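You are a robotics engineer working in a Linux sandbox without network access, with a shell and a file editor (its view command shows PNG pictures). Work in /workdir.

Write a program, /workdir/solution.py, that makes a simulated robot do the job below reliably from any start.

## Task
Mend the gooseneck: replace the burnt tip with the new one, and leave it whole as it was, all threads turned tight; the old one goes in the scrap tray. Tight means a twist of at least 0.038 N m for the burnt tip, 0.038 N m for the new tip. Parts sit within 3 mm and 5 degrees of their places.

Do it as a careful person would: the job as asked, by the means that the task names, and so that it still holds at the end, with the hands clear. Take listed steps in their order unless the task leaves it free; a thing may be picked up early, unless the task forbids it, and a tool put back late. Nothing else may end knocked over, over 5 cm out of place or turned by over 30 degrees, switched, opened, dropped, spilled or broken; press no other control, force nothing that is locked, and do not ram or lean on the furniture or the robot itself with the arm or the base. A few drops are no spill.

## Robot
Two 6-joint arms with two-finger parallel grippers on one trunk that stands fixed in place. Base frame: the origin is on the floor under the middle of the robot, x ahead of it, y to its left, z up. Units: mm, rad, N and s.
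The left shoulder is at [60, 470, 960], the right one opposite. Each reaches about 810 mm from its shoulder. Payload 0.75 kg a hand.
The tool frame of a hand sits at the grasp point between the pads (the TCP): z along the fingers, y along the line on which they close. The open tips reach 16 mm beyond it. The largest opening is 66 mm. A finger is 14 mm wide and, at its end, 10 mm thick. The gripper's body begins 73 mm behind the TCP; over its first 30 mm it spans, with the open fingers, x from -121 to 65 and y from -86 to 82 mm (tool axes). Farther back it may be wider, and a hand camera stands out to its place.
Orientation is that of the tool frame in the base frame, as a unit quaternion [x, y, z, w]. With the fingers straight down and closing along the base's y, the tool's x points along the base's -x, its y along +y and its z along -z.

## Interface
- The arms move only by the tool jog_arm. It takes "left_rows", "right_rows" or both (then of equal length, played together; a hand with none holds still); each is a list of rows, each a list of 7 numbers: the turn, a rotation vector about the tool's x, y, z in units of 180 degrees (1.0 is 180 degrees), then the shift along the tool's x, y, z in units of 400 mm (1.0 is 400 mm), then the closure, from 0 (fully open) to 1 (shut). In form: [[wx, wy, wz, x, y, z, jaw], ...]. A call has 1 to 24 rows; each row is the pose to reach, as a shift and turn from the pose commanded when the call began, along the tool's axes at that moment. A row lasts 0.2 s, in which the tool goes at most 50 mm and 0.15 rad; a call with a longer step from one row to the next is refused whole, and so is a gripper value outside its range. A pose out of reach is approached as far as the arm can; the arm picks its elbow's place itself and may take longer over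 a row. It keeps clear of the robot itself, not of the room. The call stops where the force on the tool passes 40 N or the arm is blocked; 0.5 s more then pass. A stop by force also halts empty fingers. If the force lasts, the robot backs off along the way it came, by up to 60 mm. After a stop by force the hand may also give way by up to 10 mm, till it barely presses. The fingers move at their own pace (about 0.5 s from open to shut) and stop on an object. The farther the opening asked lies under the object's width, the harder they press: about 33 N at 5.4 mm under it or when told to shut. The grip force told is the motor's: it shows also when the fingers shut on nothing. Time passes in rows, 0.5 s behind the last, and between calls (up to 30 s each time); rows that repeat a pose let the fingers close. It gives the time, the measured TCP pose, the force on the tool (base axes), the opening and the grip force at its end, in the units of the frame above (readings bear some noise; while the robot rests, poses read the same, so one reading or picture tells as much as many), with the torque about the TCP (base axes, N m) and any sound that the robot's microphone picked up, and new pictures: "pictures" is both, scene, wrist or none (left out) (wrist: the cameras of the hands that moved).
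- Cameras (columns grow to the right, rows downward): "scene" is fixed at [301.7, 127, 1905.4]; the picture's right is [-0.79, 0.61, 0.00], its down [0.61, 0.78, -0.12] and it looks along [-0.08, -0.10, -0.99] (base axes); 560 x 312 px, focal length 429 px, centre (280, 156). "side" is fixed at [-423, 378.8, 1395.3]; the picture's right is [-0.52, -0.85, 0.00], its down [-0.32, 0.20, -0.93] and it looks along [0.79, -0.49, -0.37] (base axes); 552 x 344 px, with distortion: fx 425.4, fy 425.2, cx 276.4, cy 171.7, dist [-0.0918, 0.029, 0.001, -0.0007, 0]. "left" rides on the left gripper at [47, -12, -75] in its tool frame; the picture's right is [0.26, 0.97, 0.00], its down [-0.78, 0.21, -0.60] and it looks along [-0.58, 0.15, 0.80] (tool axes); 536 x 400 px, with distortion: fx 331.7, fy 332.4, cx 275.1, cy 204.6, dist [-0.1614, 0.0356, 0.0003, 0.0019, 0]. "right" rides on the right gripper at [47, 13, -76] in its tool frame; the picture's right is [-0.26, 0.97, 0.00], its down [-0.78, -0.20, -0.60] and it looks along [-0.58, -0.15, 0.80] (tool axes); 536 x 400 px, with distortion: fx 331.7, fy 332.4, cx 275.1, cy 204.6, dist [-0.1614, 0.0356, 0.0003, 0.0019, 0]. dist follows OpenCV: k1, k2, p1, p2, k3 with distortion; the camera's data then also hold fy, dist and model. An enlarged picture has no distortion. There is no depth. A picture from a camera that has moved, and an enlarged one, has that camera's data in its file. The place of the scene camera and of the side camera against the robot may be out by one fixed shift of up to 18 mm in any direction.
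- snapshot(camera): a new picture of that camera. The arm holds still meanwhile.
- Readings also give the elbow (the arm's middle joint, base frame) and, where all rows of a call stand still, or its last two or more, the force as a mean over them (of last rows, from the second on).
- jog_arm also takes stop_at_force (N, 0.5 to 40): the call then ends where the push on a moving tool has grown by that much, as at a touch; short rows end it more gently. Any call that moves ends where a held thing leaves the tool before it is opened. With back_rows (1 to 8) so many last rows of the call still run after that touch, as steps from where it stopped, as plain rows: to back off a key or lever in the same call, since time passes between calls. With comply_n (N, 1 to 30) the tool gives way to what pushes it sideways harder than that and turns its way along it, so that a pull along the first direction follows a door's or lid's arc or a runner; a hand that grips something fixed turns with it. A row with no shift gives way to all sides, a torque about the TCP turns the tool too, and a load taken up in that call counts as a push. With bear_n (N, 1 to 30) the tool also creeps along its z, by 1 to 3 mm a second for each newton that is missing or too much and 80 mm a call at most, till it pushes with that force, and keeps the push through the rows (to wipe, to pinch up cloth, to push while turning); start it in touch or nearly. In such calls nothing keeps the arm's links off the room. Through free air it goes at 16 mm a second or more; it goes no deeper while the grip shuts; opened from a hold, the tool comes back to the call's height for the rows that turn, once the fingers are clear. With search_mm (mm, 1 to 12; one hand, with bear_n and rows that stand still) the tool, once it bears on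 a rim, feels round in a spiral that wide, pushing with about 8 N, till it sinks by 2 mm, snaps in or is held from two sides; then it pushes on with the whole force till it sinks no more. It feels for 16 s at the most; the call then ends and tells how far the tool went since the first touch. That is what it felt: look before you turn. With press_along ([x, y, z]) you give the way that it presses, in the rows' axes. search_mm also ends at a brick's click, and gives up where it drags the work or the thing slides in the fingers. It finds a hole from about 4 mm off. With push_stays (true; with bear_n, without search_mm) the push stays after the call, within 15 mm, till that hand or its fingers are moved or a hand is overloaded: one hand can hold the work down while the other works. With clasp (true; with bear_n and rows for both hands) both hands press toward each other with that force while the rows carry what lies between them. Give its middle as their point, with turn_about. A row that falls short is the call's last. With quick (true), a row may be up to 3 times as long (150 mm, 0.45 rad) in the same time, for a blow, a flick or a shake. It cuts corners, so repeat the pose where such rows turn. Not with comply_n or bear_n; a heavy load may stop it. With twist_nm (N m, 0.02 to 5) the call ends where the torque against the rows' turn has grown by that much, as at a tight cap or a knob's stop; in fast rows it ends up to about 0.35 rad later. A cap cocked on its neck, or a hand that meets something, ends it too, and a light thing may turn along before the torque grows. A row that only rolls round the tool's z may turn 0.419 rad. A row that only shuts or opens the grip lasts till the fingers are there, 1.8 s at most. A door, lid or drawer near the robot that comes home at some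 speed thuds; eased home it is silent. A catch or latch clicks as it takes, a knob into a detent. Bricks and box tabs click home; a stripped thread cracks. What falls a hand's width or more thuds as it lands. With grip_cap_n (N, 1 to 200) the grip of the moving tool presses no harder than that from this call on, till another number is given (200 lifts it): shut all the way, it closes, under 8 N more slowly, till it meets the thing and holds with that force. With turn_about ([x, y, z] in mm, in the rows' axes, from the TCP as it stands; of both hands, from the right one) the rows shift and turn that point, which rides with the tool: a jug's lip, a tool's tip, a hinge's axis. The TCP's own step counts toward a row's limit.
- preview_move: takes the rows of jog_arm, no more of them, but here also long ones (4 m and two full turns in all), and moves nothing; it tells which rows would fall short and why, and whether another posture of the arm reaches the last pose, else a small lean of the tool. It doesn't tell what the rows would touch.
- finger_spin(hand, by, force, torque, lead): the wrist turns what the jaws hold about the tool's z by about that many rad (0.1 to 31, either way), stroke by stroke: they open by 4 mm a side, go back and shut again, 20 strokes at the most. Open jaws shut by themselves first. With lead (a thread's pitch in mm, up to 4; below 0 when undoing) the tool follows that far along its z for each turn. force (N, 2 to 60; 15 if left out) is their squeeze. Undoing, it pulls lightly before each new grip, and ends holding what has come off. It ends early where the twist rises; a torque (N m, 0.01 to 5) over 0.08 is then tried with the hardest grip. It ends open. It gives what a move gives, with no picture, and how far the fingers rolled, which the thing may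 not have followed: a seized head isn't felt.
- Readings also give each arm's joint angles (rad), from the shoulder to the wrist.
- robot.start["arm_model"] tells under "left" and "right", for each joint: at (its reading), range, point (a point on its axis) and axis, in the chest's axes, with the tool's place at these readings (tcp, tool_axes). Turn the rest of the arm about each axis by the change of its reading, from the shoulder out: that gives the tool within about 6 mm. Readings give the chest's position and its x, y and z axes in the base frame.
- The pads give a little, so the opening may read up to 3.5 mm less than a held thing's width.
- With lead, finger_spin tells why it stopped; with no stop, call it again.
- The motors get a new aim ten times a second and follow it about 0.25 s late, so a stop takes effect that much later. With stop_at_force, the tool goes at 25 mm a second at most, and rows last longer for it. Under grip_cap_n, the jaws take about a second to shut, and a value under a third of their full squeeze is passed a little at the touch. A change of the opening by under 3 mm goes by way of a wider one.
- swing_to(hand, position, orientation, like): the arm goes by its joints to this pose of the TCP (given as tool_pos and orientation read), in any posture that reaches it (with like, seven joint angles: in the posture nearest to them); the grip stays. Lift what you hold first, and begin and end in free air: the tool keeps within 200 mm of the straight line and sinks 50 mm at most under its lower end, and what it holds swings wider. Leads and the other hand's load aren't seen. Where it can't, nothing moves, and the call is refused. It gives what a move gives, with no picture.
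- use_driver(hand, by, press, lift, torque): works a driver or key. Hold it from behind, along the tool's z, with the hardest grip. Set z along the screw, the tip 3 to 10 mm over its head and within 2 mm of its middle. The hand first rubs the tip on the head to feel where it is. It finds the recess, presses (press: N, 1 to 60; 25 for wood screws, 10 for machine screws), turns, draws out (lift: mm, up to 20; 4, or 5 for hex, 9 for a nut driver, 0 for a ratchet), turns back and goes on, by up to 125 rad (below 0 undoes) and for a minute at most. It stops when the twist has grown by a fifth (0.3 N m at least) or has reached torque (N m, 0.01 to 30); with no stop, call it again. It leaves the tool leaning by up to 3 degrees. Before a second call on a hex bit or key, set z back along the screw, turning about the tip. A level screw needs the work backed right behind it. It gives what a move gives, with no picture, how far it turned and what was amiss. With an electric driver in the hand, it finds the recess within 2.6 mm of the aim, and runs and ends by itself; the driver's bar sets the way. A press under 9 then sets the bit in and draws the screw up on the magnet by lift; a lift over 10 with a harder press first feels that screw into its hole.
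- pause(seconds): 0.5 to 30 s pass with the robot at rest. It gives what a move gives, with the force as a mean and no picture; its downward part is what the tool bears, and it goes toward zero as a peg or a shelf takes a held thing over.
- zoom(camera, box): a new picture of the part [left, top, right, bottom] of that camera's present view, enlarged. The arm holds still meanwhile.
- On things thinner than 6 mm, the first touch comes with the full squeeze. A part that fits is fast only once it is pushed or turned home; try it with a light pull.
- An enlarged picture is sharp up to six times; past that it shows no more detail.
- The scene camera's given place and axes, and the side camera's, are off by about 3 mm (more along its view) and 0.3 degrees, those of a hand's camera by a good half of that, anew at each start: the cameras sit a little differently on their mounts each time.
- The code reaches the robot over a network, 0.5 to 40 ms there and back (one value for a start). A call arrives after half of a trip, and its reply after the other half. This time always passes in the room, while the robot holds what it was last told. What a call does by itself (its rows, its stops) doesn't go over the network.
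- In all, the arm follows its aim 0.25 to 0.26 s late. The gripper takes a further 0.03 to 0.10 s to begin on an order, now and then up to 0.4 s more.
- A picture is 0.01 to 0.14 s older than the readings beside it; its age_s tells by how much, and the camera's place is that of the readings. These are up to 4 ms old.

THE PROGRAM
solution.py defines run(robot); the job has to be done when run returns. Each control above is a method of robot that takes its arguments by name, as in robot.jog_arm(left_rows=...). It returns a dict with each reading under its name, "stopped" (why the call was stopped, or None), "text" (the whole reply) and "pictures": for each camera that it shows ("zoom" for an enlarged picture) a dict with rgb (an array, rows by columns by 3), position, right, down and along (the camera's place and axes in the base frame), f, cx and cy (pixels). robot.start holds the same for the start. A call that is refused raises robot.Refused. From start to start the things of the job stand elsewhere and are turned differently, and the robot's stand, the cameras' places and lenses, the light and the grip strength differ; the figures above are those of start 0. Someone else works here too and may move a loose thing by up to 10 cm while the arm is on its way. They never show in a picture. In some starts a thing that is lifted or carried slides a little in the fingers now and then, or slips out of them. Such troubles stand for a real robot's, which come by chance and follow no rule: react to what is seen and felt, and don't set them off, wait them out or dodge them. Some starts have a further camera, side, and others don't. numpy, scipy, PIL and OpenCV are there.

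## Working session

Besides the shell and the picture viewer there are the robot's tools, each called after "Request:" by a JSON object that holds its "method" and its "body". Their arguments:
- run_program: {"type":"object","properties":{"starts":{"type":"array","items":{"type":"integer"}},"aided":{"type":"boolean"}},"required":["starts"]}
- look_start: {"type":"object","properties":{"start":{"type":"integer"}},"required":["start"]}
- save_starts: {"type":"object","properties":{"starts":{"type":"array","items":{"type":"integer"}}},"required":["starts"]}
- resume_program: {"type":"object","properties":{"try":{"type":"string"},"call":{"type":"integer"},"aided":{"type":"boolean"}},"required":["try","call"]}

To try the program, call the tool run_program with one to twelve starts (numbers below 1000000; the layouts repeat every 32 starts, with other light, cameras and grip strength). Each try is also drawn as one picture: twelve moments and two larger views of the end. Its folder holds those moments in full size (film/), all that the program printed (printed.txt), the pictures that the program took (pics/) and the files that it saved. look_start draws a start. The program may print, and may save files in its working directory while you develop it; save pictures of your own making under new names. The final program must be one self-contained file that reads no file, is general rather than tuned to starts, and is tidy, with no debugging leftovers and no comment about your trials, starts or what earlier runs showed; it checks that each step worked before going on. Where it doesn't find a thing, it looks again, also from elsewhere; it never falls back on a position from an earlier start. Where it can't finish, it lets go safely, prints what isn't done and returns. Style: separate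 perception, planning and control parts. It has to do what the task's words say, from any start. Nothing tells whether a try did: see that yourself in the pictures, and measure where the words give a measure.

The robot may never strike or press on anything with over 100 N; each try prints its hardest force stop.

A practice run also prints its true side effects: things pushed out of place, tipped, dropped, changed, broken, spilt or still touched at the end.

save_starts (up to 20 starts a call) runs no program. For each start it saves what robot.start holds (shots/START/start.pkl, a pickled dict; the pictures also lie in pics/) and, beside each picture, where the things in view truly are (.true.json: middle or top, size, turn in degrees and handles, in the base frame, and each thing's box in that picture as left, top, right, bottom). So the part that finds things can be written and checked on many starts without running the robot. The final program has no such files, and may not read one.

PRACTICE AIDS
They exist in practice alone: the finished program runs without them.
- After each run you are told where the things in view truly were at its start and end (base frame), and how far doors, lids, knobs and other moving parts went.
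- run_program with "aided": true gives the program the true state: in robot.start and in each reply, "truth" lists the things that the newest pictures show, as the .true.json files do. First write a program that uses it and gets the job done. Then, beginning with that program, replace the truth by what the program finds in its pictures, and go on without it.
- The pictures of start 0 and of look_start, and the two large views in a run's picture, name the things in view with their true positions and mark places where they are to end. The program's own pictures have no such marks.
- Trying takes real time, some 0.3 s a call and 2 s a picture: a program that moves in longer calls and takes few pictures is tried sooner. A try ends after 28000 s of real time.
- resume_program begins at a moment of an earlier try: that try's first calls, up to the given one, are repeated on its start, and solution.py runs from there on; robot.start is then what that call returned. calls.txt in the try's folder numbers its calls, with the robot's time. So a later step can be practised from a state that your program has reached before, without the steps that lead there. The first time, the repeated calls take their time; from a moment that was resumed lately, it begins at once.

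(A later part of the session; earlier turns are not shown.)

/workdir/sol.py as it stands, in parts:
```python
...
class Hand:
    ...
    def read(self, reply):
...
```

Request:
{"method": "run_program", "body": {"starts": [263,268,269,270,271,272,273,274,275,276,277,278]}}

```text
start 263: the program ran to its end; ended at 423 s after 292 calls; force stops 0; side effects: none; picture: runs/036_start263/film.png
truly, at the start (base frame, mm): new tip middle [453.0, -152.0, 868.0], turned 175.0 degrees; push-on nozzle middle [350.0, -200.0, 975.0], turned -90.0 degrees; burnt tip middle [350.0, -200.0, 986.0], turned -90.0 degrees; scrap top [419.0, -74.0, 854.0], turned -76.0 degrees; scrap tray middle [419.0, -74.0, 862.0], turned -76.0 degrees; wire brush middle [560.0, -150.0, 870.0], turned -85.0 degrees
truly, at the end (base frame, mm): new tip middle [350.0, -200.0, 986.0], turned -7.0 degrees; push-on nozzle middle [350.0, -200.0, 975.0], turned -90.0 degrees; burnt tip middle [418.0, -80.0, 859.0], turned -25.0 degrees; scrap top [419.0, -74.0, 854.0], turned -76.0 degrees
truly, parts that move: torch trigger slides from 0 (shut) to 3 (open) mm: -0 at the start, -0 to -0 on the way, -0 at the end
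The gooseneck is mended.

start 268: the program ran to its end; ended at 393 s after 271 calls; force stops 0; side effects: none; picture: runs/036_start268/film.png
truly, at the start (base frame, mm): new tip middle [264.0, 26.0, 868.0], turned -5.0 degrees; push-on nozzle middle [350.0, 100.0, 975.0], turned -90.0 degrees; scrap top [441.0, 152.0, 854.0], turned -48.0 degrees; scrap tray middle [441.0, 152.0, 862.0], turned -48.0 degrees; wire brush middle [560.0, 150.0, 870.0], turned -85.0 degrees
truly, at the end (base frame, mm): new tip middle [350.0, 100.0, 986.0], turned 178.0 degrees; push-on nozzle middle [350.0, 100.0, 975.0], turned -90.0 degrees; burnt tip middle [433.0, 158.0, 859.0], turned 36.0 degrees; scrap top [441.0, 152.0, 854.0], turned -48.0 degrees; steel test strip middle [575.0, 400.0, 853.0], turned -95.0 degrees; steel test strip middle [580.0, 560.0, 853.0], turned -87.0 degrees
truly, parts that move: torch trigger slides from 0 (shut) to 3 (open) mm: -0 at the start, -0 to -0 on the way, -0 at the end
The gooseneck is mended.

start 269: the program ran to its end; ended at 393 s after 275 calls; force stops 0; side effects: none; picture: runs/036_start269/film.png
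truly, at the start (base frame, mm): new tip middle [473.0, -131.0, 868.0], turned -50.0 degrees; push-on nozzle middle [350.0, -100.0, 975.0], turned -90.0 degrees; scrap top [440.0, 1.0, 854.0], turned -90.0 degrees; scrap tray middle [440.0, 1.0, 862.0], turned -90.0 degrees; wire brush middle [560.0, -50.0, 870.0], turned -85.0 degrees; steel test strip middle [580.0, 360.0, 853.0], turned -87.0 degrees
truly, at the end (base frame, mm): new tip middle [350.0, -100.0, 986.0], turned 139.0 degrees; push-on nozzle middle [350.0, -101.0, 975.0], turned -90.0 degrees; burnt tip middle [432.0, -1.0, 859.0], turned 130.0 degrees; scrap top [440.0, 1.0, 854.0], turned -90.0 degrees; steel test strip middle [580.0, 360.0, 853.0], turned -87.0 degrees
truly, parts that move: torch trigger slides from 0 (shut) to 3 (open) mm: -0 at the start, -0 to -0 on the way, -0 at the end
The gooseneck is mended.

start 270: the program ran to its end; ended at 401 s after 276 calls; force stops 0; side effects: none; picture: runs/036_start270/film.png
truly, at the start (base frame, mm): new tip middle [435.0, -134.0, 868.0], turned -4.0 degrees; push-on nozzle middle [350.0, -200.0, 975.0], turned -90.0 degrees; burnt tip middle [350.0, -200.0, 986.0], turned -90.0 degrees; scrap top [366.0, -18.0, 854.0], turned -112.0 degrees; scrap tray middle [366.0, -18.0, 862.0], turned -112.0 degrees; wire brush middle [560.0, -150.0, 870.0], turned -85.0 degrees
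truly, at the end (base frame, mm): new tip middle [350.0, -200.0, 986.0], turned 170.0 degrees; push-on nozzle middle [350.0, -200.0, 975.0], turned -90.0 degrees; burnt tip middle [360.0, -26.0, 859.0], turned -46.0 degrees; scrap top [366.0, -18.0, 854.0], turned -112.0 degrees
truly, parts that move: torch trigger slides from 0 (shut) to 3 (open) mm: -0 at the start, -0 to -0 on the way, -0 at the end
The gooseneck is mended.

start 271: the program ran to its end; ended at 405 s after 279 calls; force stops 0; side effects: none; picture: runs/036_start271/film.png
truly, at the start (base frame, mm): new tip middle [430.0, -173.0, 868.0], turned 29.0 degrees; push-on nozzle middle [350.0, -100.0, 975.0], turned -90.0 degrees; burnt tip middle [350.0, -100.0, 986.0], turned -90.0 degrees; scrap top [423.0, 102.0, 854.0], turned -65.0 degrees; scrap tray middle [423.0, 102.0, 862.0], turned -65.0 degrees; wire brush middle [560.0, -50.0, 870.0], turned -85.0 degrees; steel test strip middle [580.0, 360.0, 853.0], turned -87.0 degrees
truly, at the end (base frame, mm): new tip middle [350.0, -100.0, 986.0], turned -148.0 degrees; push-on nozzle middle [349.0, -100.0, 975.0], turned -90.0 degrees; burnt tip middle [425.0, 91.0, 859.0], turned 5.0 degrees; scrap top [423.0, 102.0, 854.0], turned -65.0 degrees; steel test strip middle [580.0, 360.0, 853.0], turned -87.0 degrees
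truly, parts that move: torch trigger slides from 0 (shut) to 3 (open) mm: -0 at the start, -0 to -0 on the way, -0 at the end
The gooseneck is mended.

start 272: the program ran to its end; ended at 580 s after 380 calls; force stops 0; side effects: none; picture: runs/036_start272/film.png
truly, at the start (base frame, mm): new tip middle [502.0, -118.0, 868.0], turned 87.0 degrees; push-on nozzle middle [400.0, -50.0, 975.0], turned -90.0 degrees; scrap top [444.0, 160.0, 854.0], turned -66.0 degrees; scrap tray middle [444.0, 160.0, 862.0], turned -66.0 degrees
truly, at the end (base frame, mm): new tip middle [400.0, -50.0, 986.0], turned -71.0 degrees; push-on nozzle middle [400.0, -50.0, 975.0], turned -90.0 degrees; burnt tip middle [435.0, 169.0, 859.0], turned -132.0 degrees; scrap top [444.0, 160.0, 854.0], turned -66.0 degrees
truly, parts that move: torch trigger slides from 0 (shut) to 3 (open) mm: -0 at the start, -0 to -0 on the way, -0 at the end
Mishap in putting the nozzle on: the nozzle has been moved.
The gooseneck is mended.

start 273: the program ran to its end; ended at 438 s after 303 calls; force stops 0; side effects: none; picture: runs/036_start273/film.png
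truly, at the start (base frame, mm): new tip middle [346.0, -203.0, 856.0], turned -175.0 degrees; push-on nozzle middle [350.0, -150.0, 975.0], turned -90.0 degrees; burnt tip middle [350.0, -150.0, 986.0], turned -90.0 degrees; scrap top [444.0, -40.0, 854.0], turned -115.0 degrees; scrap tray middle [444.0, -40.0, 862.0], turned -115.0 degrees; wire brush middle [560.0, -100.0, 870.0], turned -85.0 degrees; steel test strip middle [580.0, 310.0, 853.0], turned -87.0 degrees
truly, at the end (base frame, mm): new tip middle [350.0, -150.0, 986.0], turned -147.0 degrees; push-on nozzle middle [350.0, -150.0, 975.0], turned -90.0 degrees; burnt tip middle [431.0, -37.0, 859.0], turned 127.0 degrees; scrap top [444.0, -40.0, 854.0], turned -115.0 degrees; steel test strip middle [580.0, 310.0, 853.0], turned -87.0 degrees
truly, parts that move: torch trigger slides from 0 (shut) to 3 (open) mm: -0 at the start, -0 to -0 on the way, -0 at the end
The gooseneck is mended.

start 274: the program ran to its end; ended at 433 s after 307 calls; force stops 0; side effects: none; picture: runs/036_start274/film.png
truly, at the start (base frame, mm): new tip middle [247.0, -57.0, 868.0], turned -67.0 degrees; push-on nozzle middle [350.0, -100.0, 975.0], turned -90.0 degrees; burnt tip middle [350.0, -100.0, 986.0], turned -90.0 degrees; scrap top [310.0, 136.0, 854.0], turned -110.0 degrees; scrap tray middle [310.0, 136.0, 862.0], turned -110.0 degrees; wire brush middle [560.0, -50.0, 870.0], turned -85.0 degrees; steel test strip middle [575.0, 200.0, 853.0], turned -95.0 degrees
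truly, at the end (base frame, mm): new tip middle [350.0, -100.0, 986.0], turned 74.0 degrees; push-on nozzle middle [350.0, -100.0, 975.0], turned -83.0 degrees; burnt tip middle [312.0, 125.0, 859.0], turned -16.0 degrees; scrap top [310.0, 136.0, 854.0], turned -110.0 degrees; steel test strip middle [580.0, 360.0, 853.0], turned -87.0 degrees; scrap tray middle [310.0, 136.0, 862.0], turned -110.0 degrees
truly, parts that move: torch trigger slides from 0 (shut) to 3 (open) mm: -0 at the start, -0 to -0 on the way, -0 at the end
The gooseneck is mended.

start 275: the program ran to its end; ended at 400 s after 276 calls; force stops 0; side effects: none; picture: runs/036_start275/film.png
truly, at the start (base frame, mm): new tip middle [493.0, -147.0, 868.0], turned 164.0 degrees; push-on nozzle middle [400.0, -150.0, 975.0], turned -90.0 degrees; scrap top [488.0, -44.0, 854.0], turned -73.0 degrees; scrap tray middle [488.0, -44.0, 862.0], turned -73.0 degrees
truly, at the end (base frame, mm): new tip middle [400.0, -150.0, 986.0], turned -52.0 degrees; push-on nozzle middle [400.0, -150.0, 975.0], turned -89.0 degrees; burnt tip middle [475.0, -46.0, 859.0], turned -59.0 degrees; scrap top [488.0, -44.0, 854.0], turned -73.0 degrees
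truly, parts that move: torch trigger slides from 0 (shut) to 3 (open) mm: -0 at the start, -0 to -0 on the way, -0 at the end
The gooseneck is mended.

start 276: the program ran to its end; ended at 406 s after 280 calls; force stops 0; side effects: none; picture: runs/036_start276/film.png
truly, at the start (base frame, mm): new tip middle [434.0, -119.0, 868.0], turned -157.0 degrees; push-on nozzle middle [350.0, -100.0, 975.0], turned -90.0 degrees; burnt tip middle [350.0, -100.0, 986.0], turned -90.0 degrees; scrap top [399.0, 98.0, 854.0], turned -75.0 degrees; scrap tray middle [399.0, 98.0, 862.0], turned -75.0 degrees; wire brush middle [560.0, -50.0, 870.0], turned -85.0 degrees; steel test strip middle [580.0, 360.0, 853.0], turned -87.0 degrees
truly, at the end (base frame, mm): new tip middle [350.0, -100.0, 986.0], turned 32.0 degrees; push-on nozzle middle [350.0, -100.0, 975.0], turned -90.0 degrees; burnt tip middle [390.0, 98.0, 859.0], turned -78.0 degrees; scrap top [399.0, 98.0, 854.0], turned -75.0 degrees; steel test strip middle [580.0, 360.0, 853.0], turned -87.0 degrees
truly, parts that move: torch trigger slides from 0 (shut) to 3 (open) mm: -0 at the start, -0 to -0 on the way, -0 at the end
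The gooseneck is mended.

start 277: the program ran to its end; ended at 453 s after 316 calls; force stops 0; side effects: none; picture: runs/036_start277/film.png
truly, at the start (base frame, mm): new tip middle [492.0, -34.0, 868.0], turned -28.0 degrees; push-on nozzle middle [400.0, -150.0, 975.0], turned -90.0 degrees; scrap top [378.0, 64.0, 854.0], turned -85.0 degrees; scrap tray middle [378.0, 64.0, 862.0], turned -85.0 degrees; wire brush middle [610.0, -100.0, 870.0], turned -85.0 degrees
truly, at the end (base frame, mm): new tip middle [400.0, -150.0, 986.0], turned 138.0 degrees; push-on nozzle middle [400.0, -151.0, 975.0], turned -90.0 degrees; burnt tip middle [376.0, 52.0, 859.0], turned -42.0 degrees; scrap top [378.0, 64.0, 854.0], turned -85.0 degrees
truly, parts that move: torch trigger slides from 0 (shut) to 3 (open) mm: -0 at the start, -0 to -0 on the way, -0 at the end
The gooseneck is mended.

start 278: the program ran to its end; ended at 503 s after 336 calls; force stops 0; side effects: none; picture: runs/036_start278/film.png
truly, at the start (base frame, mm): new tip middle [403.0, -113.0, 855.0], turned -81.0 degrees; push-on nozzle middle [350.0, -100.0, 975.0], turned -90.0 degrees; burnt tip middle [350.0, -100.0, 986.0], turned -90.0 degrees; scrap top [328.0, 138.0, 854.0], turned -57.0 degrees; scrap tray middle [328.0, 138.0, 862.0], turned -57.0 degrees; wire brush middle [560.0, -50.0, 870.0], turned -85.0 degrees; steel test strip middle [575.0, 200.0, 853.0], turned -95.0 degrees
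truly, at the end (base frame, mm): new tip middle [350.0, -100.0, 986.0], turned -139.0 degrees; push-on nozzle middle [350.0, -100.0, 975.0], turned -90.0 degrees; burnt tip middle [326.0, 133.0, 859.0], turned -35.0 degrees; scrap top [328.0, 138.0, 854.0], turned -57.0 degrees; steel test strip middle [580.0, 360.0, 853.0], turned -87.0 degrees
truly, parts that move: torch trigger slides from 0 (shut) to 3 (open) mm: -0 at the start, -0 to -0 on the way, -0 at the end
The gooseneck is mended.
```

```bash
cd /workdir && grep -l "crack" runs/*/trace.txt; for r in runs/027_start{199,211,215,218,222,224,225,227,232} runs/024_start{162,171,172}; do echo $r; sed -n '/== screw_new/,/== put_nozzle/p' $r/trace.txt | grep " roll " | grep -v "roll -\?[0-9]*/-\?0.0[0-9] at" | tail -3 | cut -d' ' -f3- | sed 's/ at .*//' | tr '\n' '|' | cut -c1-200; echo; done
```

```text
runs/027_start199
roll 4/0.03 12/0.01 11/0.00 7/0.02 12/0.00 8/0.00 13/0.02 7/0.01|roll 9/0.01 8/-0.02 11/0.05 26/0.12|roll 16/0.12|

runs/027_start211
roll 5/0.04 12/0.04 15/0.06 23/0.06 12/0.02 11/0.07|roll 20/0.15|roll 26/0.22|

runs/027_start215
roll 7/-0.04 8/0.01 4/0.01 14/-0.02 5/-0.04 10/0.01 8/0.00 7/0.04|roll 11/-0.03 10/0.02 8/0.00 24/0.17|roll 24/0.12|

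runs/027_start218
roll 12/0.04 6/0.01 13/0.01 21/0.13|roll 14/0.05 11/0.04 15/0.11|roll 23/0.14|

runs/027_start222
roll 7/0.04 10/0.05 8/0.02 10/0.00 7/0.00 13/0.01 9/0.04 8/0.00|roll 11/0.04 10/0.00 13/0.07|roll 12/0.10|

runs/027_start224
roll 7/0.01 10/0.02 4/0.02 5/-0.03 9/0.02 8/-0.03 6/-0.02 7/0.00|roll 7/-0.01 10/-0.02 8/0.01 7/0.00 9/0.01 13/0.02 9/0.00 12/0.06|roll 9/0.00 4/0.01 10/0.00 26/0.09|

runs/027_start225
roll 9/0.01 4/-0.01 10/0.04 19/0.14|roll 16/0.06 11/0.03 18/0.11|roll 24/0.12|

runs/027_start227
roll 5/0.00 6/0.02 6/0.01 10/0.05 7/-0.02 10/0.00 8/-0.02 14/0.01|roll 7/0.02 6/-0.02 10/0.05 24/0.17|roll 21/0.11|

runs/027_start232
roll 4/0.02 8/0.00 1/0.01 5/0.02 3/-0.01 8/0.01 9/0.00 8/-0.02|roll 7/-0.01 8/0.04 8/0.02 7/0.02 5/-0.03 6/0.02 6/-0.04 7/0.03|roll 9/0.02 10/0.04 8/-0.01 19/0.13|

runs/024_start162
roll 11/0.06 12/0.00 11/0.09|roll 16/0.04 7/0.03 17/0.05 22/0.11|roll 28/0.13|

runs/024_start171
roll 12/0.04 10/0.01 8/0.02 9/-0.02 7/0.04 10/0.00 4/0.05 7/-0.02|roll 7/0.03 6/-0.01 8/-0.02 7/0.02 9/0.01 8/-0.01 8/0.05 7/0.03|roll 11/0.01 6/0.01 11/0.04 26/0.14|

runs/024_start172
roll 9/0.01 8/-0.04 8/0.00 10/0.00 7/-0.02 6/0.00 8/-0.03 7/0.00|roll 11/0.00 6/0.02 11/0.07 26/0.13|roll 28/0.17|
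```

```bash
cd /workdir && cat > t_tight.py <<'E'
import glob,re,sys,numpy as np
for f in sorted(glob.glob('runs/%s/trace.txt'%sys.argv[1])):
    s=open(f).read()
    if '== screw_new' not in s or '== put_nozzle' not in s: continue
    s=s.split('== screw_new')[1].split('== put_nozzle')[0]; L=[]; strokes=0
    seg=s[s.rfind('free False'):]
    for l in seg.split('\n'):
        if ' roll ' in l:
            v=[tuple(map(float,x.split('/'))) for x in l.split(' roll ')[1].split(' at ')[0].split()]
            if len(v)==1 and v[0][0]<3 and v[0][1]<0.07: continue
            L+=v
    a=np.array(L); m=re.findall(r'neck new tip True \S+ \[([^\]]*)\]',s)
    print(f[5:17],'steps',len(a),'free lag %.0f+-%.1f tq %.3f+-%.3f'%(a[:-4,0].mean(),a[:-4,0].std(),a[:-4,1].mean(),a[:-4,1].std()),'end',' '.join('%d/%.2f'%tuple(x) for x in a[-5:]),'z',m and m[-1].split()[-1])
E
python3 t_tight.py '02[2-7]*'
```

```text
022_start100 steps 32 free lag 11+-3.1 tq 0.017+-0.028 end 21/0.13 14/0.02 17/0.06 29/0.15 32/0.22 z 118.4
022_start102 steps 29 free lag 10+-2.0 tq 0.016+-0.017 end 12/0.02 8/0.06 17/0.07 24/0.12 17/0.10 z 118.2
022_start104 steps 29 free lag 6+-1.9 tq 0.006+-0.017 end 7/0.02 8/0.02 10/0.00 17/0.14 21/0.13 z 118.
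022_start106 steps 29 free lag 9+-2.4 tq 0.007+-0.022 end 9/-0.02 10/0.04 15/0.04 24/0.14 17/0.09 z 118.3
022_start112 steps 31 free lag 10+-2.4 tq 0.014+-0.022 end 15/0.04 19/0.05 17/0.05 18/0.08 22/0.12 z 118.2
022_start113 steps 31 free lag 8+-2.5 tq 0.021+-0.025 end 13/0.06 17/0.02 10/0.02 15/0.13 16/0.09 z 118.1
022_start117 steps 30 free lag 10+-3.3 tq 0.006+-0.025 end 11/0.04 10/0.02 11/0.05 23/0.10 17/0.09 z 118.1
022_start118 steps 29 free lag 9+-2.2 tq 0.011+-0.016 end 12/-0.01 8/-0.01 15/0.01 24/0.16 21/0.11 z 118.1
022_start121 steps 29 free lag 9+-2.0 tq 0.006+-0.019 end 5/0.03 10/-0.01 13/0.04 19/0.09 19/0.10 z 118.2
022_start96/ steps 28 free lag 9+-2.0 tq -0.000+-0.019 end 10/0.00 14/0.00 6/0.01 29/0.17 28/0.11 z 118.1
023_start129 steps 29 free lag 8+-2.9 tq 0.004+-0.020 end 9/0.04 14/0.01 11/0.00 24/0.14 24/0.17 z 118.4
023_start131 steps 32 free lag 10+-3.5 tq 0.014+-0.025 end 23/0.09 10/0.05 13/0.01 16/0.08 26/0.11 z 118.1
023_start133 steps 28 free lag 8+-2.4 tq 0.005+-0.024 end 7/0.04 9/0.03 4/0.01 15/0.08 19/0.09 z 118.3
023_start135 steps 32 free lag 9+-4.3 tq 0.020+-0.030 end 26/0.12 21/0.07 15/0.03 18/0.08 23/0.10 z 118.1
023_start137 steps 29 free lag 6+-2.2 tq 0.004+-0.020 end 7/0.01 10/0.01 10/-0.01 24/0.12 19/0.11 z 118.1
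023_start144 steps 31 free lag 9+-1.9 tq 0.010+-0.027 end 10/0.12 16/0.06 14/0.06 13/0.08 23/0.10 z 118.2
023_start157 steps 28 free lag 8+-1.9 tq 0.017+-0.020 end 8/0.01 11/0.02 10/0.00 20/0.14 19/0.09 z 118.4
023_start158 steps 31 free lag 11+-2.6 tq 0.008+-0.023 end 18/0.03 17/0.12 16/0.04 13/0.09 20/0.14 z 118.1
024_start162 steps 32 free lag 8+-3.1 tq 0.016+-0.028 end 16/0.04 7/0.03 17/0.05 22/0.11 28/0.13 z 118.
024_start171 steps 29 free lag 9+-1.9 tq 0.012+-0.024 end 11/0.01 6/0.01 11/0.04 26/0.14 17/0.09 z 118.2
024_start172 steps 29 free lag 8+-1.6 tq -0.001+-0.022 end 11/0.00 6/0.02 11/0.07 26/0.13 28/0.17 z 118.1
024_start173 steps 29 free lag 8+-2.2 tq 0.014+-0.020 end 11/0.00 10/-0.01 13/0.02 23/0.15 23/0.12 z 118.
024_start174 steps 29 free lag 8+-2.1 tq 0.002+-0.024 end 11/-0.01 6/0.01 11/0.00 23/0.16 21/0.08 z 118.1
024_start175 steps 29 free lag 7+-2.5 tq 0.000+-0.021 end 9/0.00 8/0.02 8/0.03 19/0.16 17/0.13 z 118.1
024_start178 steps 34 free lag 10+-4.2 tq 0.015+-0.025 end 17/0.00 13/0.03 20/0.14 23/0.13 32/0.19 z 118.2
024_start179 steps 31 free lag 10+-2.4 tq 0.020+-0.017 end 11/0.02 23/0.11 19/0.04 18/0.09 18/0.12 z 118.
024_start180 steps 30 free lag 10+-1.9 tq 0.008+-0.017 end 10/0.02 10/0.01 19/0.05 21/0.10 29/0.12 z 118.2
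024_start183 steps 29 free lag 9+-2.0 tq -0.003+-0.016 end 7/-0.02 10/0.01 13/0.04 24/0.14 24/0.11 z 118.2
024_start184 steps 30 free lag 8+-2.3 tq 0.001+-0.018 end 10/0.02 10/-0.03 19/0.05 21/0.14 27/0.20 z 118.2
024_start191 steps 32 free lag 9+-3.7 tq 0.013+-0.023 end 21/0.07 14/0.04 17/0.07 20/0.14 24/0.14 z 118.1
025_start186 steps 29 free lag 9+-2.3 tq 0.008+-0.025 end 11/0.01 8/0.03 13/0.06 21/0.10 14/0.09 z 118.1
025_start188 steps 29 free lag 9+-2.3 tq 0.010+-0.022 end 11/0.04 10/0.01 6/0.01 24/0.16 19/0.09 z 118.2
025_start193 steps 29 free lag 9+-3.1 tq 0.006+-0.025 end 12/-0.04 8/-0.02 13/0.04 21/0.13 19/0.11 z 118.2
025_start199 steps 32 free lag 8+-3.7 tq 0.019+-0.032 end 21/0.11 16/0.06 18/0.07 20/0.09 24/0.15 z 118.1
025_start200 steps 33 free lag 8+-4.4 tq 0.011+-0.037 end 19/0.15 17/0.06 10/0.06 15/0.08 12/0.08 z 118.3
025_start205 steps 29 free lag 7+-2.5 tq 0.008+-0.029 end 11/0.00 8/-0.02 10/0.00 26/0.14 21/0.08 z 118.
025_start207 steps 28 free lag 7+-2.7 tq 0.005+-0.020 end 7/0.00 7/0.02 6/0.00 11/0.08 12/0.08 z 118.1
026_start187 steps 29 free lag 8+-1.9 tq 0.007+-0.021 end 9/0.05 10/0.04 13/0.05 21/0.12 21/0.10 z 118.1
026_start195 steps 36 free lag 11+-5.0 tq 0.008+-0.033 end 15/0.07 23/0.09 24/0.06 32/0.25 22/0.15 z 118.2
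026_start197 steps 31 free lag 9+-2.4 tq 0.017+-0.019 end 10/0.06 21/0.09 12/0.05 11/0.09 22/0.09 z 118.4
026_start199 steps 29 free lag 10+-1.9 tq 0.008+-0.020 end 11/0.02 10/0.06 10/0.02 28/0.16 26/0.15 z 118.
026_start205 steps 29 free lag 10+-1.9 tq 0.009+-0.019 end 7/0.02 10/-0.02 13/0.04 21/0.13 21/0.09 z 118.
026_start212 steps 29 free lag 11+-2.6 tq 0.015+-0.018 end 12/0.02 12/0.00 11/0.04 26/0.12 24/0.12 z 118.1
026_start213 steps 29 free lag 10+-2.1 tq 0.006+-0.018 end 5/0.00 8/0.01 13/0.04 21/0.08 16/0.09 z 118.2
026_start215 steps 32 free lag 11+-2.6 tq 0.015+-0.027 end 19/0.09 16/0.05 17/0.04 23/0.12 31/0.21 z 118.
026_start216 steps 29 free lag 9+-2.0 tq 0.003+-0.018 end 4/0.02 10/0.03 18/0.02 24/0.11 17/0.09 z 118.2
026_start218 steps 31 free lag 9+-1.8 tq 0.018+-0.026 end 15/0.07 17/0.08 19/0.03 13/0.08 20/0.14 z 118.2
027_start187 steps 29 free lag 9+-2.1 tq 0.015+-0.025 end 12/0.04 10/0.04 11/0.02 21/0.11 17/0.09 z 118.1
027_start199 steps 29 free lag 9+-2.1 tq 0.006+-0.015 end 9/0.01 8/-0.02 11/0.05 26/0.12 16/0.12 z 118.1
027_start211 steps 32 free lag 9+-4.1 tq 0.016+-0.025 end 23/0.06 12/0.02 11/0.07 20/0.15 26/0.22 z 118.2
027_start215 steps 29 free lag 8+-2.6 tq 0.002+-0.025 end 11/-0.03 10/0.02 8/0.00 24/0.17 24/0.12 z 118.5
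027_start218 steps 32 free lag 9+-3.3 tq 0.016+-0.028 end 21/0.13 14/0.05 11/0.04 15/0.11 23/0.14 z 118.2
027_start222 steps 29 free lag 8+-2.1 tq 0.019+-0.018 end 11/0.04 10/0.00 13/0.07 19/0.08 12/0.10 z 118.3
027_start224 steps 29 free lag 7+-2.7 tq -0.004+-0.025 end 9/0.00 4/0.01 10/0.00 26/0.09 19/0.08 z 118.1
027_start225 steps 32 free lag 8+-3.2 tq 0.010+-0.031 end 19/0.14 16/0.06 11/0.03 18/0.11 24/0.12 z 118.3
027_start227 steps 29 free lag 8+-2.4 tq 0.012+-0.020 end 7/0.02 6/-0.02 10/0.05 24/0.17 21/0.11 z 118.2
027_start229 steps 31 free lag 10+-2.3 tq 0.015+-0.023 end 15/0.07 16/0.08 19/0.06 17/0.11 23/0.16 z 118.1
027_start232 steps 29 free lag 7+-2.1 tq 0.007+-0.023 end 9/0.02 10/0.04 8/-0.01 19/0.13 14/0.09 z 118.2
```

```bash
cd /workdir; ls; cmp solution.py sol.py && echo same; wc -l solution.py; ls src; grep -n "TIGHT" -r src
```

```text
__pycache__
build.py
cap.txt
dev.py
devrun.py
ed.py
explib.py
fing.py
grid.py
grid2.py
kin.py
mont.py
old
pics
replay.py
runs
shots
sol.py
solution.py
src
start0
t_aim.py
t_al.py
t_al2.py
t_cal.py
t_case.py
t_cast.py
t_chain.py
t_col.py
t_data.py
t_diff.py
t_fit.py
t_hold.py
t_kin.py
t_lead.py
t_meas.py
t_nose.py
t_ov.py
t_plan.py
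t_prof.py
t_r.py
t_rec.py
t_rec2.py
t_scene.py
t_scrap.py
t_shape.py
t_show.py
t_stuck.py
t_table.py
t_tight.py
t_tint.py
t_tint2.py
t_tint3.py
t_tray.py
t_truth.py
t_x.py
tint_confirm.pkl
tint_measure.pkl
truth.py
v
same
2233 solution.py
a_geometry.py
a_shapes.py
b_view.py
c_table.py
d_edges.py
e_things.py
j_room.py
k_kin.py
l_plan.py
l_z_errand.py
m_hand.py
n_scout.py
p_job.py
src/p_job.py:94:TIGHT = 0.075      # N m: well above both the wrist's friction and the twist that is asked for
src/p_job.py:337:                if min(last, twist) > TIGHT:
```

```bash
cd /workdir; cat src/job.py 2>/dev/null | head -700
```

```text
(no output)
```

```bash
cd /workdir; cat src/p_job.py
```

```text
# ======================================================================================================
# Control: handling loose parts
# ======================================================================================================

class Handler:
    """Picks parts up and puts them down."""

    def __init__(self, scout):
        self.scout, self.room = scout, scout.room

    def pick(self, hand, part, stop):
        """Shuts the fingers on a resting part."""
        hold = inverse(stop.tool) @ part.frame
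        self.scout.take_over(hand)
        hand.grip(part.span(hold) + PLAY)
        self.scout.travel(hand, stop.joints)
        planned = part.frame
        if not self.scout.confirm(hand, part) or np.linalg.norm(part.middle - part.shape.middle(planned)) > 5:
            raise Mishap(f"the {part.name} has been moved")
        tool, way = part.frame @ inverse(hold), stop.hover[:3, 3] - stop.tool[:3, 3]
        if stop.opening < part.span(hold) + PLAY:
            hand.grip(stop.opening)
        hand.settle(moved(tool, way), sideways=3.0, height=10.0)
        hand.slide(moved(tool, 7 * way / way[2]), pace=12.0)
        hand.look()
        hand.settle(tool)
        self.shut_on(hand, part)

    def shut_on(self, hand, part):
        hand.grip(0)
        part.resting, hold = False, inverse(hand.tool) @ part.frame
        if abs(hand.opening + 1.2 - part.span(hold)) > 2.6:
            raise Mishap(f"the fingers missed the {part.name}")
        hand.held, hand.hold = part, part.centred(hold)

    def fetch(self, errand):
        """Ends with the part in the worker's fingers, held so that it can be used."""
        worker = errand.worker
        for _ in range(8):
            if worker.held is errand.part and errand.use(worker, worker.hold):
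                return
            self.empty_hands(errand)
            self.scout.find(errand.part)
            part, hand, stop = errand.next_grasp()
            if not hand.located:
                self.scout.take_over(hand)
                part, hand, stop = errand.next_grasp()
            self.pick(hand, part, stop)
            hand.slide(stop.hover, pace=8.0)
        raise Trouble(f"the {errand.part.name} cannot be brought into a fitting grasp")

    def empty_hands(self, errand):
        for hand in self.scout.hands:
            if hand.held:
                self.put(hand, errand.with_part(hand.held).way_down(hand))

    def hover(self, hand, use):
        """Carries the held part over its next place, measures the hold there, and gives the frame it is to take."""
        for _ in range(3):
            stop = use(hand, hand.hold)
            if not stop:
                break
            frame, tray = stop.tool @ hand.hold, self.room.tray
            self.scout.travel(hand, stop.joints)
            self.scout.check_hold(hand)
            self.scout.check_tray(hand.last_view)
            change = inverse(stop.tool) @ frame @ inverse(hand.hold)
            same_hold = np.linalg.norm(change[:3, 3]) < 4 and np.linalg.norm(turn_of(change[:3, :3])) < 0.1
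            if same_hold and self.room.tray is tray:
                return frame
        raise Mishap(f"the {hand.held.name} cannot be put down as it sits in the fingers")

    def put(self, hand, use):
        """Sets the held part down gently and draws the hand up."""
        part, frame = hand.held, self.hover(hand, use)
        hand.slide(moved(frame, 7 * UP) @ inverse(hand.hold), pace=12.0)
        self.scout.check_hold(hand)
        tool = frame @ inverse(hand.hold)
        hand.settle(moved(tool, 3 * UP), sideways=1.5, height=1.5)
        for depth in (0.5, 1.5, 2.5):
            hand.slide(moved(tool, -depth * UP), pace=2.0)
            if hand.tool[2, 3] < tool[2, 3] + 0.3:
                break
        hand.release()
        part.frame = self.room.bedded(part, part.frame)
        part.resting = np.sin(2 * lean_of(part.frame)) ** 2 < 0.08
        hand.slide(moved(hand.tool, part.lift * UP), pace=10.0)


# ======================================================================================================
# Control: the job
# ======================================================================================================

TIGHT = 0.075      # N m: well above both the wrist's friction and the twist that is asked for


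class Job:
    def __init__(self, robot):
        self.robot = robot
        self.scout = Scout(robot)
        self.nozzle = Part("nozzle", NOZZLE, steel, NOZZLE_SEAT, grip_height=30.0)
        self.burnt_tip = Part("burnt tip", TIP, soot, TIP_SEAT, grip_height=21.0)
        self.new_tip = Part("new tip", TIP, copper, TIP_SEAT, grip_height=21.0)
        self.hand = self.room = self.handler = None

    def survey(self):
        self.hand = self.scout.survey(self.nozzle, self.burnt_tip, self.new_tip)
        self.room, self.handler = self.scout.room, Handler(self.scout)

    def errand(self, hand, part, use, keep_turn=False):
        return Errand(self.room, hand, self.scout.other(hand), part, use, keep_turn)

    # ---- the nozzle

    def onto_neck(self, hand, hold):
        seat = [(0.0, self.room.on_axis(NOZZLE_SEAT))]
        planner = Planner(hand, self.room, self.nozzle, self.burnt_tip, self.new_tip)
        return hold[2, 2] < -0.8 and planner.place(self.nozzle, hold, seat, keep_turn=True)

    def take_nozzle_off(self):
        hand, nozzle = self.hand, self.nozzle
        errand = self.errand(hand, nozzle, self.onto_neck)
        if not hand.held:
            self.scout.find(nozzle)
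            if not self.room.on_neck(nozzle):
                return
            stop = Planner(hand, self.room, nozzle, self.burnt_tip).grasp(nozzle, partial(errand.stand, hand))
            if not stop:
                raise Trouble("the nozzle is out of reach")
            self.handler.pick(hand, nozzle, stop)
            start = hand.tool
            hand.slide(moved(start, 28 * UP), pace=4.0)
            self.scout.check_hold(hand)
            if (hand.tool @ hand.hold)[2, 3] < self.room.on_axis(NOZZLE_SEAT + 8)[2, 3]:
                raise Mishap("the nozzle did not come off")
            hand.slide(self.room.on_axis(NOZZLE_SEAT + nozzle.lift) @ inverse(hand.hold), pace=8.0)
        self.handler.put(hand, errand.way_down(hand))

    def put_nozzle_on(self):
        hand, nozzle, seat = self.hand, self.nozzle, self.room.on_axis(NOZZLE_SEAT)
        self.scout.find(nozzle)
        if not (nozzle.resting and self.room.on_neck(nozzle) and lean_of(nozzle.frame) < 0.04):
            self.handler.fetch(self.errand(hand, nozzle, self.onto_neck, keep_turn=True))
            self.lower_nozzle(self.handler.hover(hand, self.onto_neck))
        if not hand.snapped:
            self.press_nozzle()
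        if not self.scout.find_on_neck(hand, nozzle):
            nozzle.resting = False
            raise Mishap("the nozzle is not seen on the gooseneck")
        if nozzle.frame[2, 3] - seat[2, 3] > (1.8 if hand.snapped else 0.7):
            hand.snapped = False
            raise Mishap("the nozzle is not home")

    def lower_nozzle(self, seat):
        """Threads the held nozzle over tip and diffuser, pushes it on and lets go."""
        hand = self.hand

        def at(height):
            return moved(seat, height * UP) @ inverse(hand.hold)

        hand.settle(at(70), sideways=1.0, height=3.0)
        hand.slide(at(42), pace=6.0)
        for _ in range(3):
            self.scout.check_hold(hand)
            hand.settle(at(39), sideways=0.5, height=2.0)
            hand.slide(at(20), pace=4.0)
            if hand.tool[2, 3] < at(27)[2, 3]:
                break
            hand.slide(at(42), pace=6.0)
        else:
            raise Mishap("the nozzle catches on the diffuser")
        self.scout.check_hold(hand)
        hand.settle(at(20), sideways=0.5, height=3.0, tries=3)
        self.push(at(0), 16.0)
        hand.release()
        hand.slide(moved(hand.tool, 60 * UP), pace=10.0)

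    def push(self, tool, force):
        """Aims ever farther below a tool pose, until one step after a snap or until the push reaches the force."""
        hand = self.hand
        hand.snapped = False
        for depth in range(0, 36, 5):
            last_step = hand.snapped
            hand.slide(moved(tool, -depth * UP), pace=4.0, rest=False)
            if last_step or hand.force[2] > force:
                break
        hand.follow([hand.q])

    def press_nozzle(self):
        """Presses on the nozzle's top with the shut fingers."""
        hand, top = self.hand, self.nozzle.frame[2, 3] - self.room.table.z + NOZZLE.length
        stop = Planner(hand, self.room).on_axis(top + FINGER_END, 8)
        self.scout.travel(hand, stop.joints)
        hand.grip(0)
        hand.look()
        hand.settle(moved(stop.tool, 6 * UP), sideways=1.0, height=2.0)
        self.push(stop.tool, 26.0)
        hand.slide(stop.hover, pace=10.0)

    # ---- the tips

    def screwing_stop(self, rolled):
        """The Stop from which the fingers take the seated tip, with the wrist at one end of its roll."""
        return Planner(self.hand, self.room).on_axis(TIP_SEAT + self.new_tip.grip_height + PAD + 2.8, 4.5, rolled)

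    def take_fitted_tip(self, tip, rolled):
        """Comes down on a tip in the socket and shuts the fingers on it."""
        hand, stop = self.hand, self.screwing_stop(rolled)
        hand.grip(TIP.width + PLAY)
        self.scout.travel(hand, stop.joints)
        hand.look()
        hand.settle(stop.hover, sideways=3.0, height=10.0)
        hand.slide(moved(stop.tool, 6 * UP), pace=10.0)
        hand.look()
        hand.settle(stop.tool)
        self.handler.shut_on(hand, tip)

    def regrip(self, tip, rolled):
        """Lets go of the fitted tip, rolls back and takes it again."""
        hand = self.hand
        hand.release(play=9.0)
        tip.frame = self.room.on_axis(np.clip(tip.frame[2, 3] - self.room.table.z, TIP_SEAT, TIP_SEAT + THREAD))
        hand.roll(rolled)
        hand.look()
        hand.settle(self.screwing_stop(rolled).tool, sideways=0.8, height=1.6, tries=4)
        self.handler.shut_on(hand, tip)

    def is_free(self, force):
        """Pulls on the held tip with about this force. If it stays in the thread, the pull is taken off again."""
        hand, start = self.hand, self.hand.tool
        for pull in range(3, 12, 2):
            hand.slide(moved(start, pull * UP), pace=3.0, rest=False)
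            rise = hand.tool[2, 3] - start[2, 3]
            if hand.force[2] < -force and rise < 0.6 * pull:
                break
            if rise > max(4.0, 0.6 * pull):
                return True
        hand.follow([hand.q])
        return False

    def unscrew_burnt_tip(self):
        hand, tip = self.hand, self.burnt_tip
        if hand.held:
            return
        self.scout.find(tip)
        if not self.room.on_neck(tip):
            return
        self.take_fitted_tip(tip, ROLL)
        for stroke in range(9):
            hand.roll(-ROLL)
            if self.is_free(5 + stroke):
                hand.slide(self.screwing_stop(-ROLL).hover, pace=8.0)
                self.scout.check_hold(hand)
                return
            self.regrip(tip, ROLL)
        raise Mishap("the burnt tip does not come loose")

    def scrap_burnt_tip(self):
        hand, tip, room = self.hand, self.burnt_tip, self.room

        def use(hand, hold):
            return Planner(hand, room, tip).place(tip, hold, room.tray_places())

        if not self.scout.holder(tip):
            self.scout.find(tip)
            if room.on_neck(tip):
                self.unscrew_burnt_tip()
            elif room.in_tray(tip):
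                return
        if not use(hand, pose(about(1, np.pi), 24 * UP)):
            hand = self.scout.other(hand)
        self.handler.fetch(self.errand(hand, tip, use))
        frame = self.handler.hover(hand, use)
        if not self.scout.check_tray(hand.last_view):
            self.scout.find_tray()
            frame = self.handler.hover(hand, use)
        hand.slide(frame @ inverse(hand.hold), pace=10.0)
        hand.release()
        hand.slide(moved(hand.tool, tip.lift * UP), pace=12.0)
        tip.resting = False
        if not (self.scout.measure(tip, room.tray[:3, 3] + 9 * UP, reach=35) and room.in_tray(tip)):
            raise Mishap("the burnt tip is not seen in the tray")

    def screw_new_tip_in(self):
        hand, tip = self.hand, self.new_tip

        def use(hand, hold):
            straight = hold[2, 2] < -np.cos(0.07) and abs(tip.shape.middle(hold)[0]) < 2.0 and 21 < hold[2, 3] < 36
            return straight and self.screwing_stop(-ROLL)

        self.scout.find(tip)
        if tip.resting and self.room.on_neck(tip):
            self.take_fitted_tip(tip, -ROLL)
        else:
            self.handler.fetch(self.errand(hand, tip, use))
            self.scout.travel(hand, self.screwing_stop(-ROLL).joints)
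            self.scout.check_hold(hand)
            if not use(hand, hand.hold):
                raise Mishap("the new tip sits crooked in the fingers")
            self.start_thread()
            self.regrip(tip, -ROLL)
        self.tighten()
        hand.release()
        hand.slide(self.screwing_stop(hand.reading[5]).hover, pace=10.0)
        if not self.scout.find_on_neck(hand, tip):
            tip.resting = False
            raise Mishap("the new tip is not seen in the gooseneck")
        if tip.frame[2, 3] > self.room.on_axis(TIP_SEAT + 1.2)[2, 3]:
            raise Mishap("the new tip is not home")

    def start_thread(self):
        """Sets the held tip into the socket and turns it until it no longer comes out."""
        hand, rotation = self.hand, self.screwing_stop(-ROLL).tool[:3, :3]

        def at(height):
            return pose(rotation, self.room.on_axis(SOCKET_TOP + height)[:3, 3] - rotation @ hand.hold[:3, 3])

        for _ in range(4):
            hand.slide(at(6), pace=8.0)
            self.scout.check_hold(hand)
            hand.settle(at(2.5), sideways=0.5, height=1.5)
            hand.slide(at(-7), pace=2.5, rest=False)
            hand.roll(ROLL)
            if not self.is_free(9):
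                return
            hand.slide(moved(hand.tool, 4 * UP))
            hand.roll(-ROLL)
        raise Mishap("the new tip's thread does not take")

    def tighten(self):
        """Turns the held tip, stroke by stroke, until the wrist is held back by the seat."""
        hand = self.hand
        for _ in range(8):
            last = 0.0
            for angle in np.linspace(-ROLL, ROLL, 9)[1:]:
                twist = hand.roll(angle)
                if min(last, twist) > TIGHT:
                    return
                last = twist
            self.regrip(self.new_tip, -ROLL)
        raise Mishap("the new tip does not come tight")

    # ---- running the steps

    def recover(self):
        """After a mishap: notes a lost part, frees the hands and brings them into free air."""
        room = self.scout.room
        for hand in self.scout.hands:
            if hand.parked or not room:
                continue
            hand.wait(1.5)
            part = hand.held
            if part:
                part.frame = hand.tool @ hand.hold
                in_socket = room.on_neck(part) and part.frame[2, 3] < room.on_axis(part.seat + 7)[2, 3]
                if hand.opening < part.shape.width / 2 or in_socket:
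                    hand.release()
                    part.resting = False
            elif hand.closure == 1:
                hand.grip(hand.opening + PLAY)
            hand.slide(Planner(hand, room).way_up(), pace=10.0)
            if hand.adrift:
                hand.swing(hand.aim)

    def succeeds(self, name, step):
        """Runs a step, and again after each mishap. Tells whether it came to its end."""
        for count in range(7):
            try:
                if count:
                    self.recover()
                step()
                return True
            except (Mishap, self.robot.Refused) as mishap:
                print(f"Mishap in {name}: {mishap}.")
            except Exception as trouble:
                print(f"Giving up {name}: {trouble}.")
                break
        return False

    def clear_hands(self):
        """Puts down what is still held, and parks the arms."""
        self.recover()
        for hand in self.scout.hands:
            if hand.held:
                self.handler.empty_hands(self.errand(hand, hand.held, anywhere))
        self.scout.park()

    def mend(self):
        """Runs the steps in order. Only the scrapping may be put off, and is then tried again at the end."""
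        scrapping = "scrapping the burnt tip"
        undone = {"finding the parts": self.survey,
                  "taking the nozzle off": self.take_nozzle_off,
                  "unscrewing the burnt tip": self.unscrew_burnt_tip,
                  scrapping: self.scrap_burnt_tip,
                  "screwing the new tip in": self.screw_new_tip_in,
                  "putting the nozzle on": self.put_nozzle_on}
        for name in [*undone, scrapping]:
            if name not in undone or self.succeeds(name, undone[name]):
                undone.pop(name, None)
            elif name != scrapping or not self.succeeds("clearing the hands", self.clear_hands):
                break
        self.succeeds("clearing the hands", self.clear_hands)
        print(f"Not done: {', '.join(undone)}." if undone else "The gooseneck is mended.")


def run(robot):
    Job(robot).mend()
```

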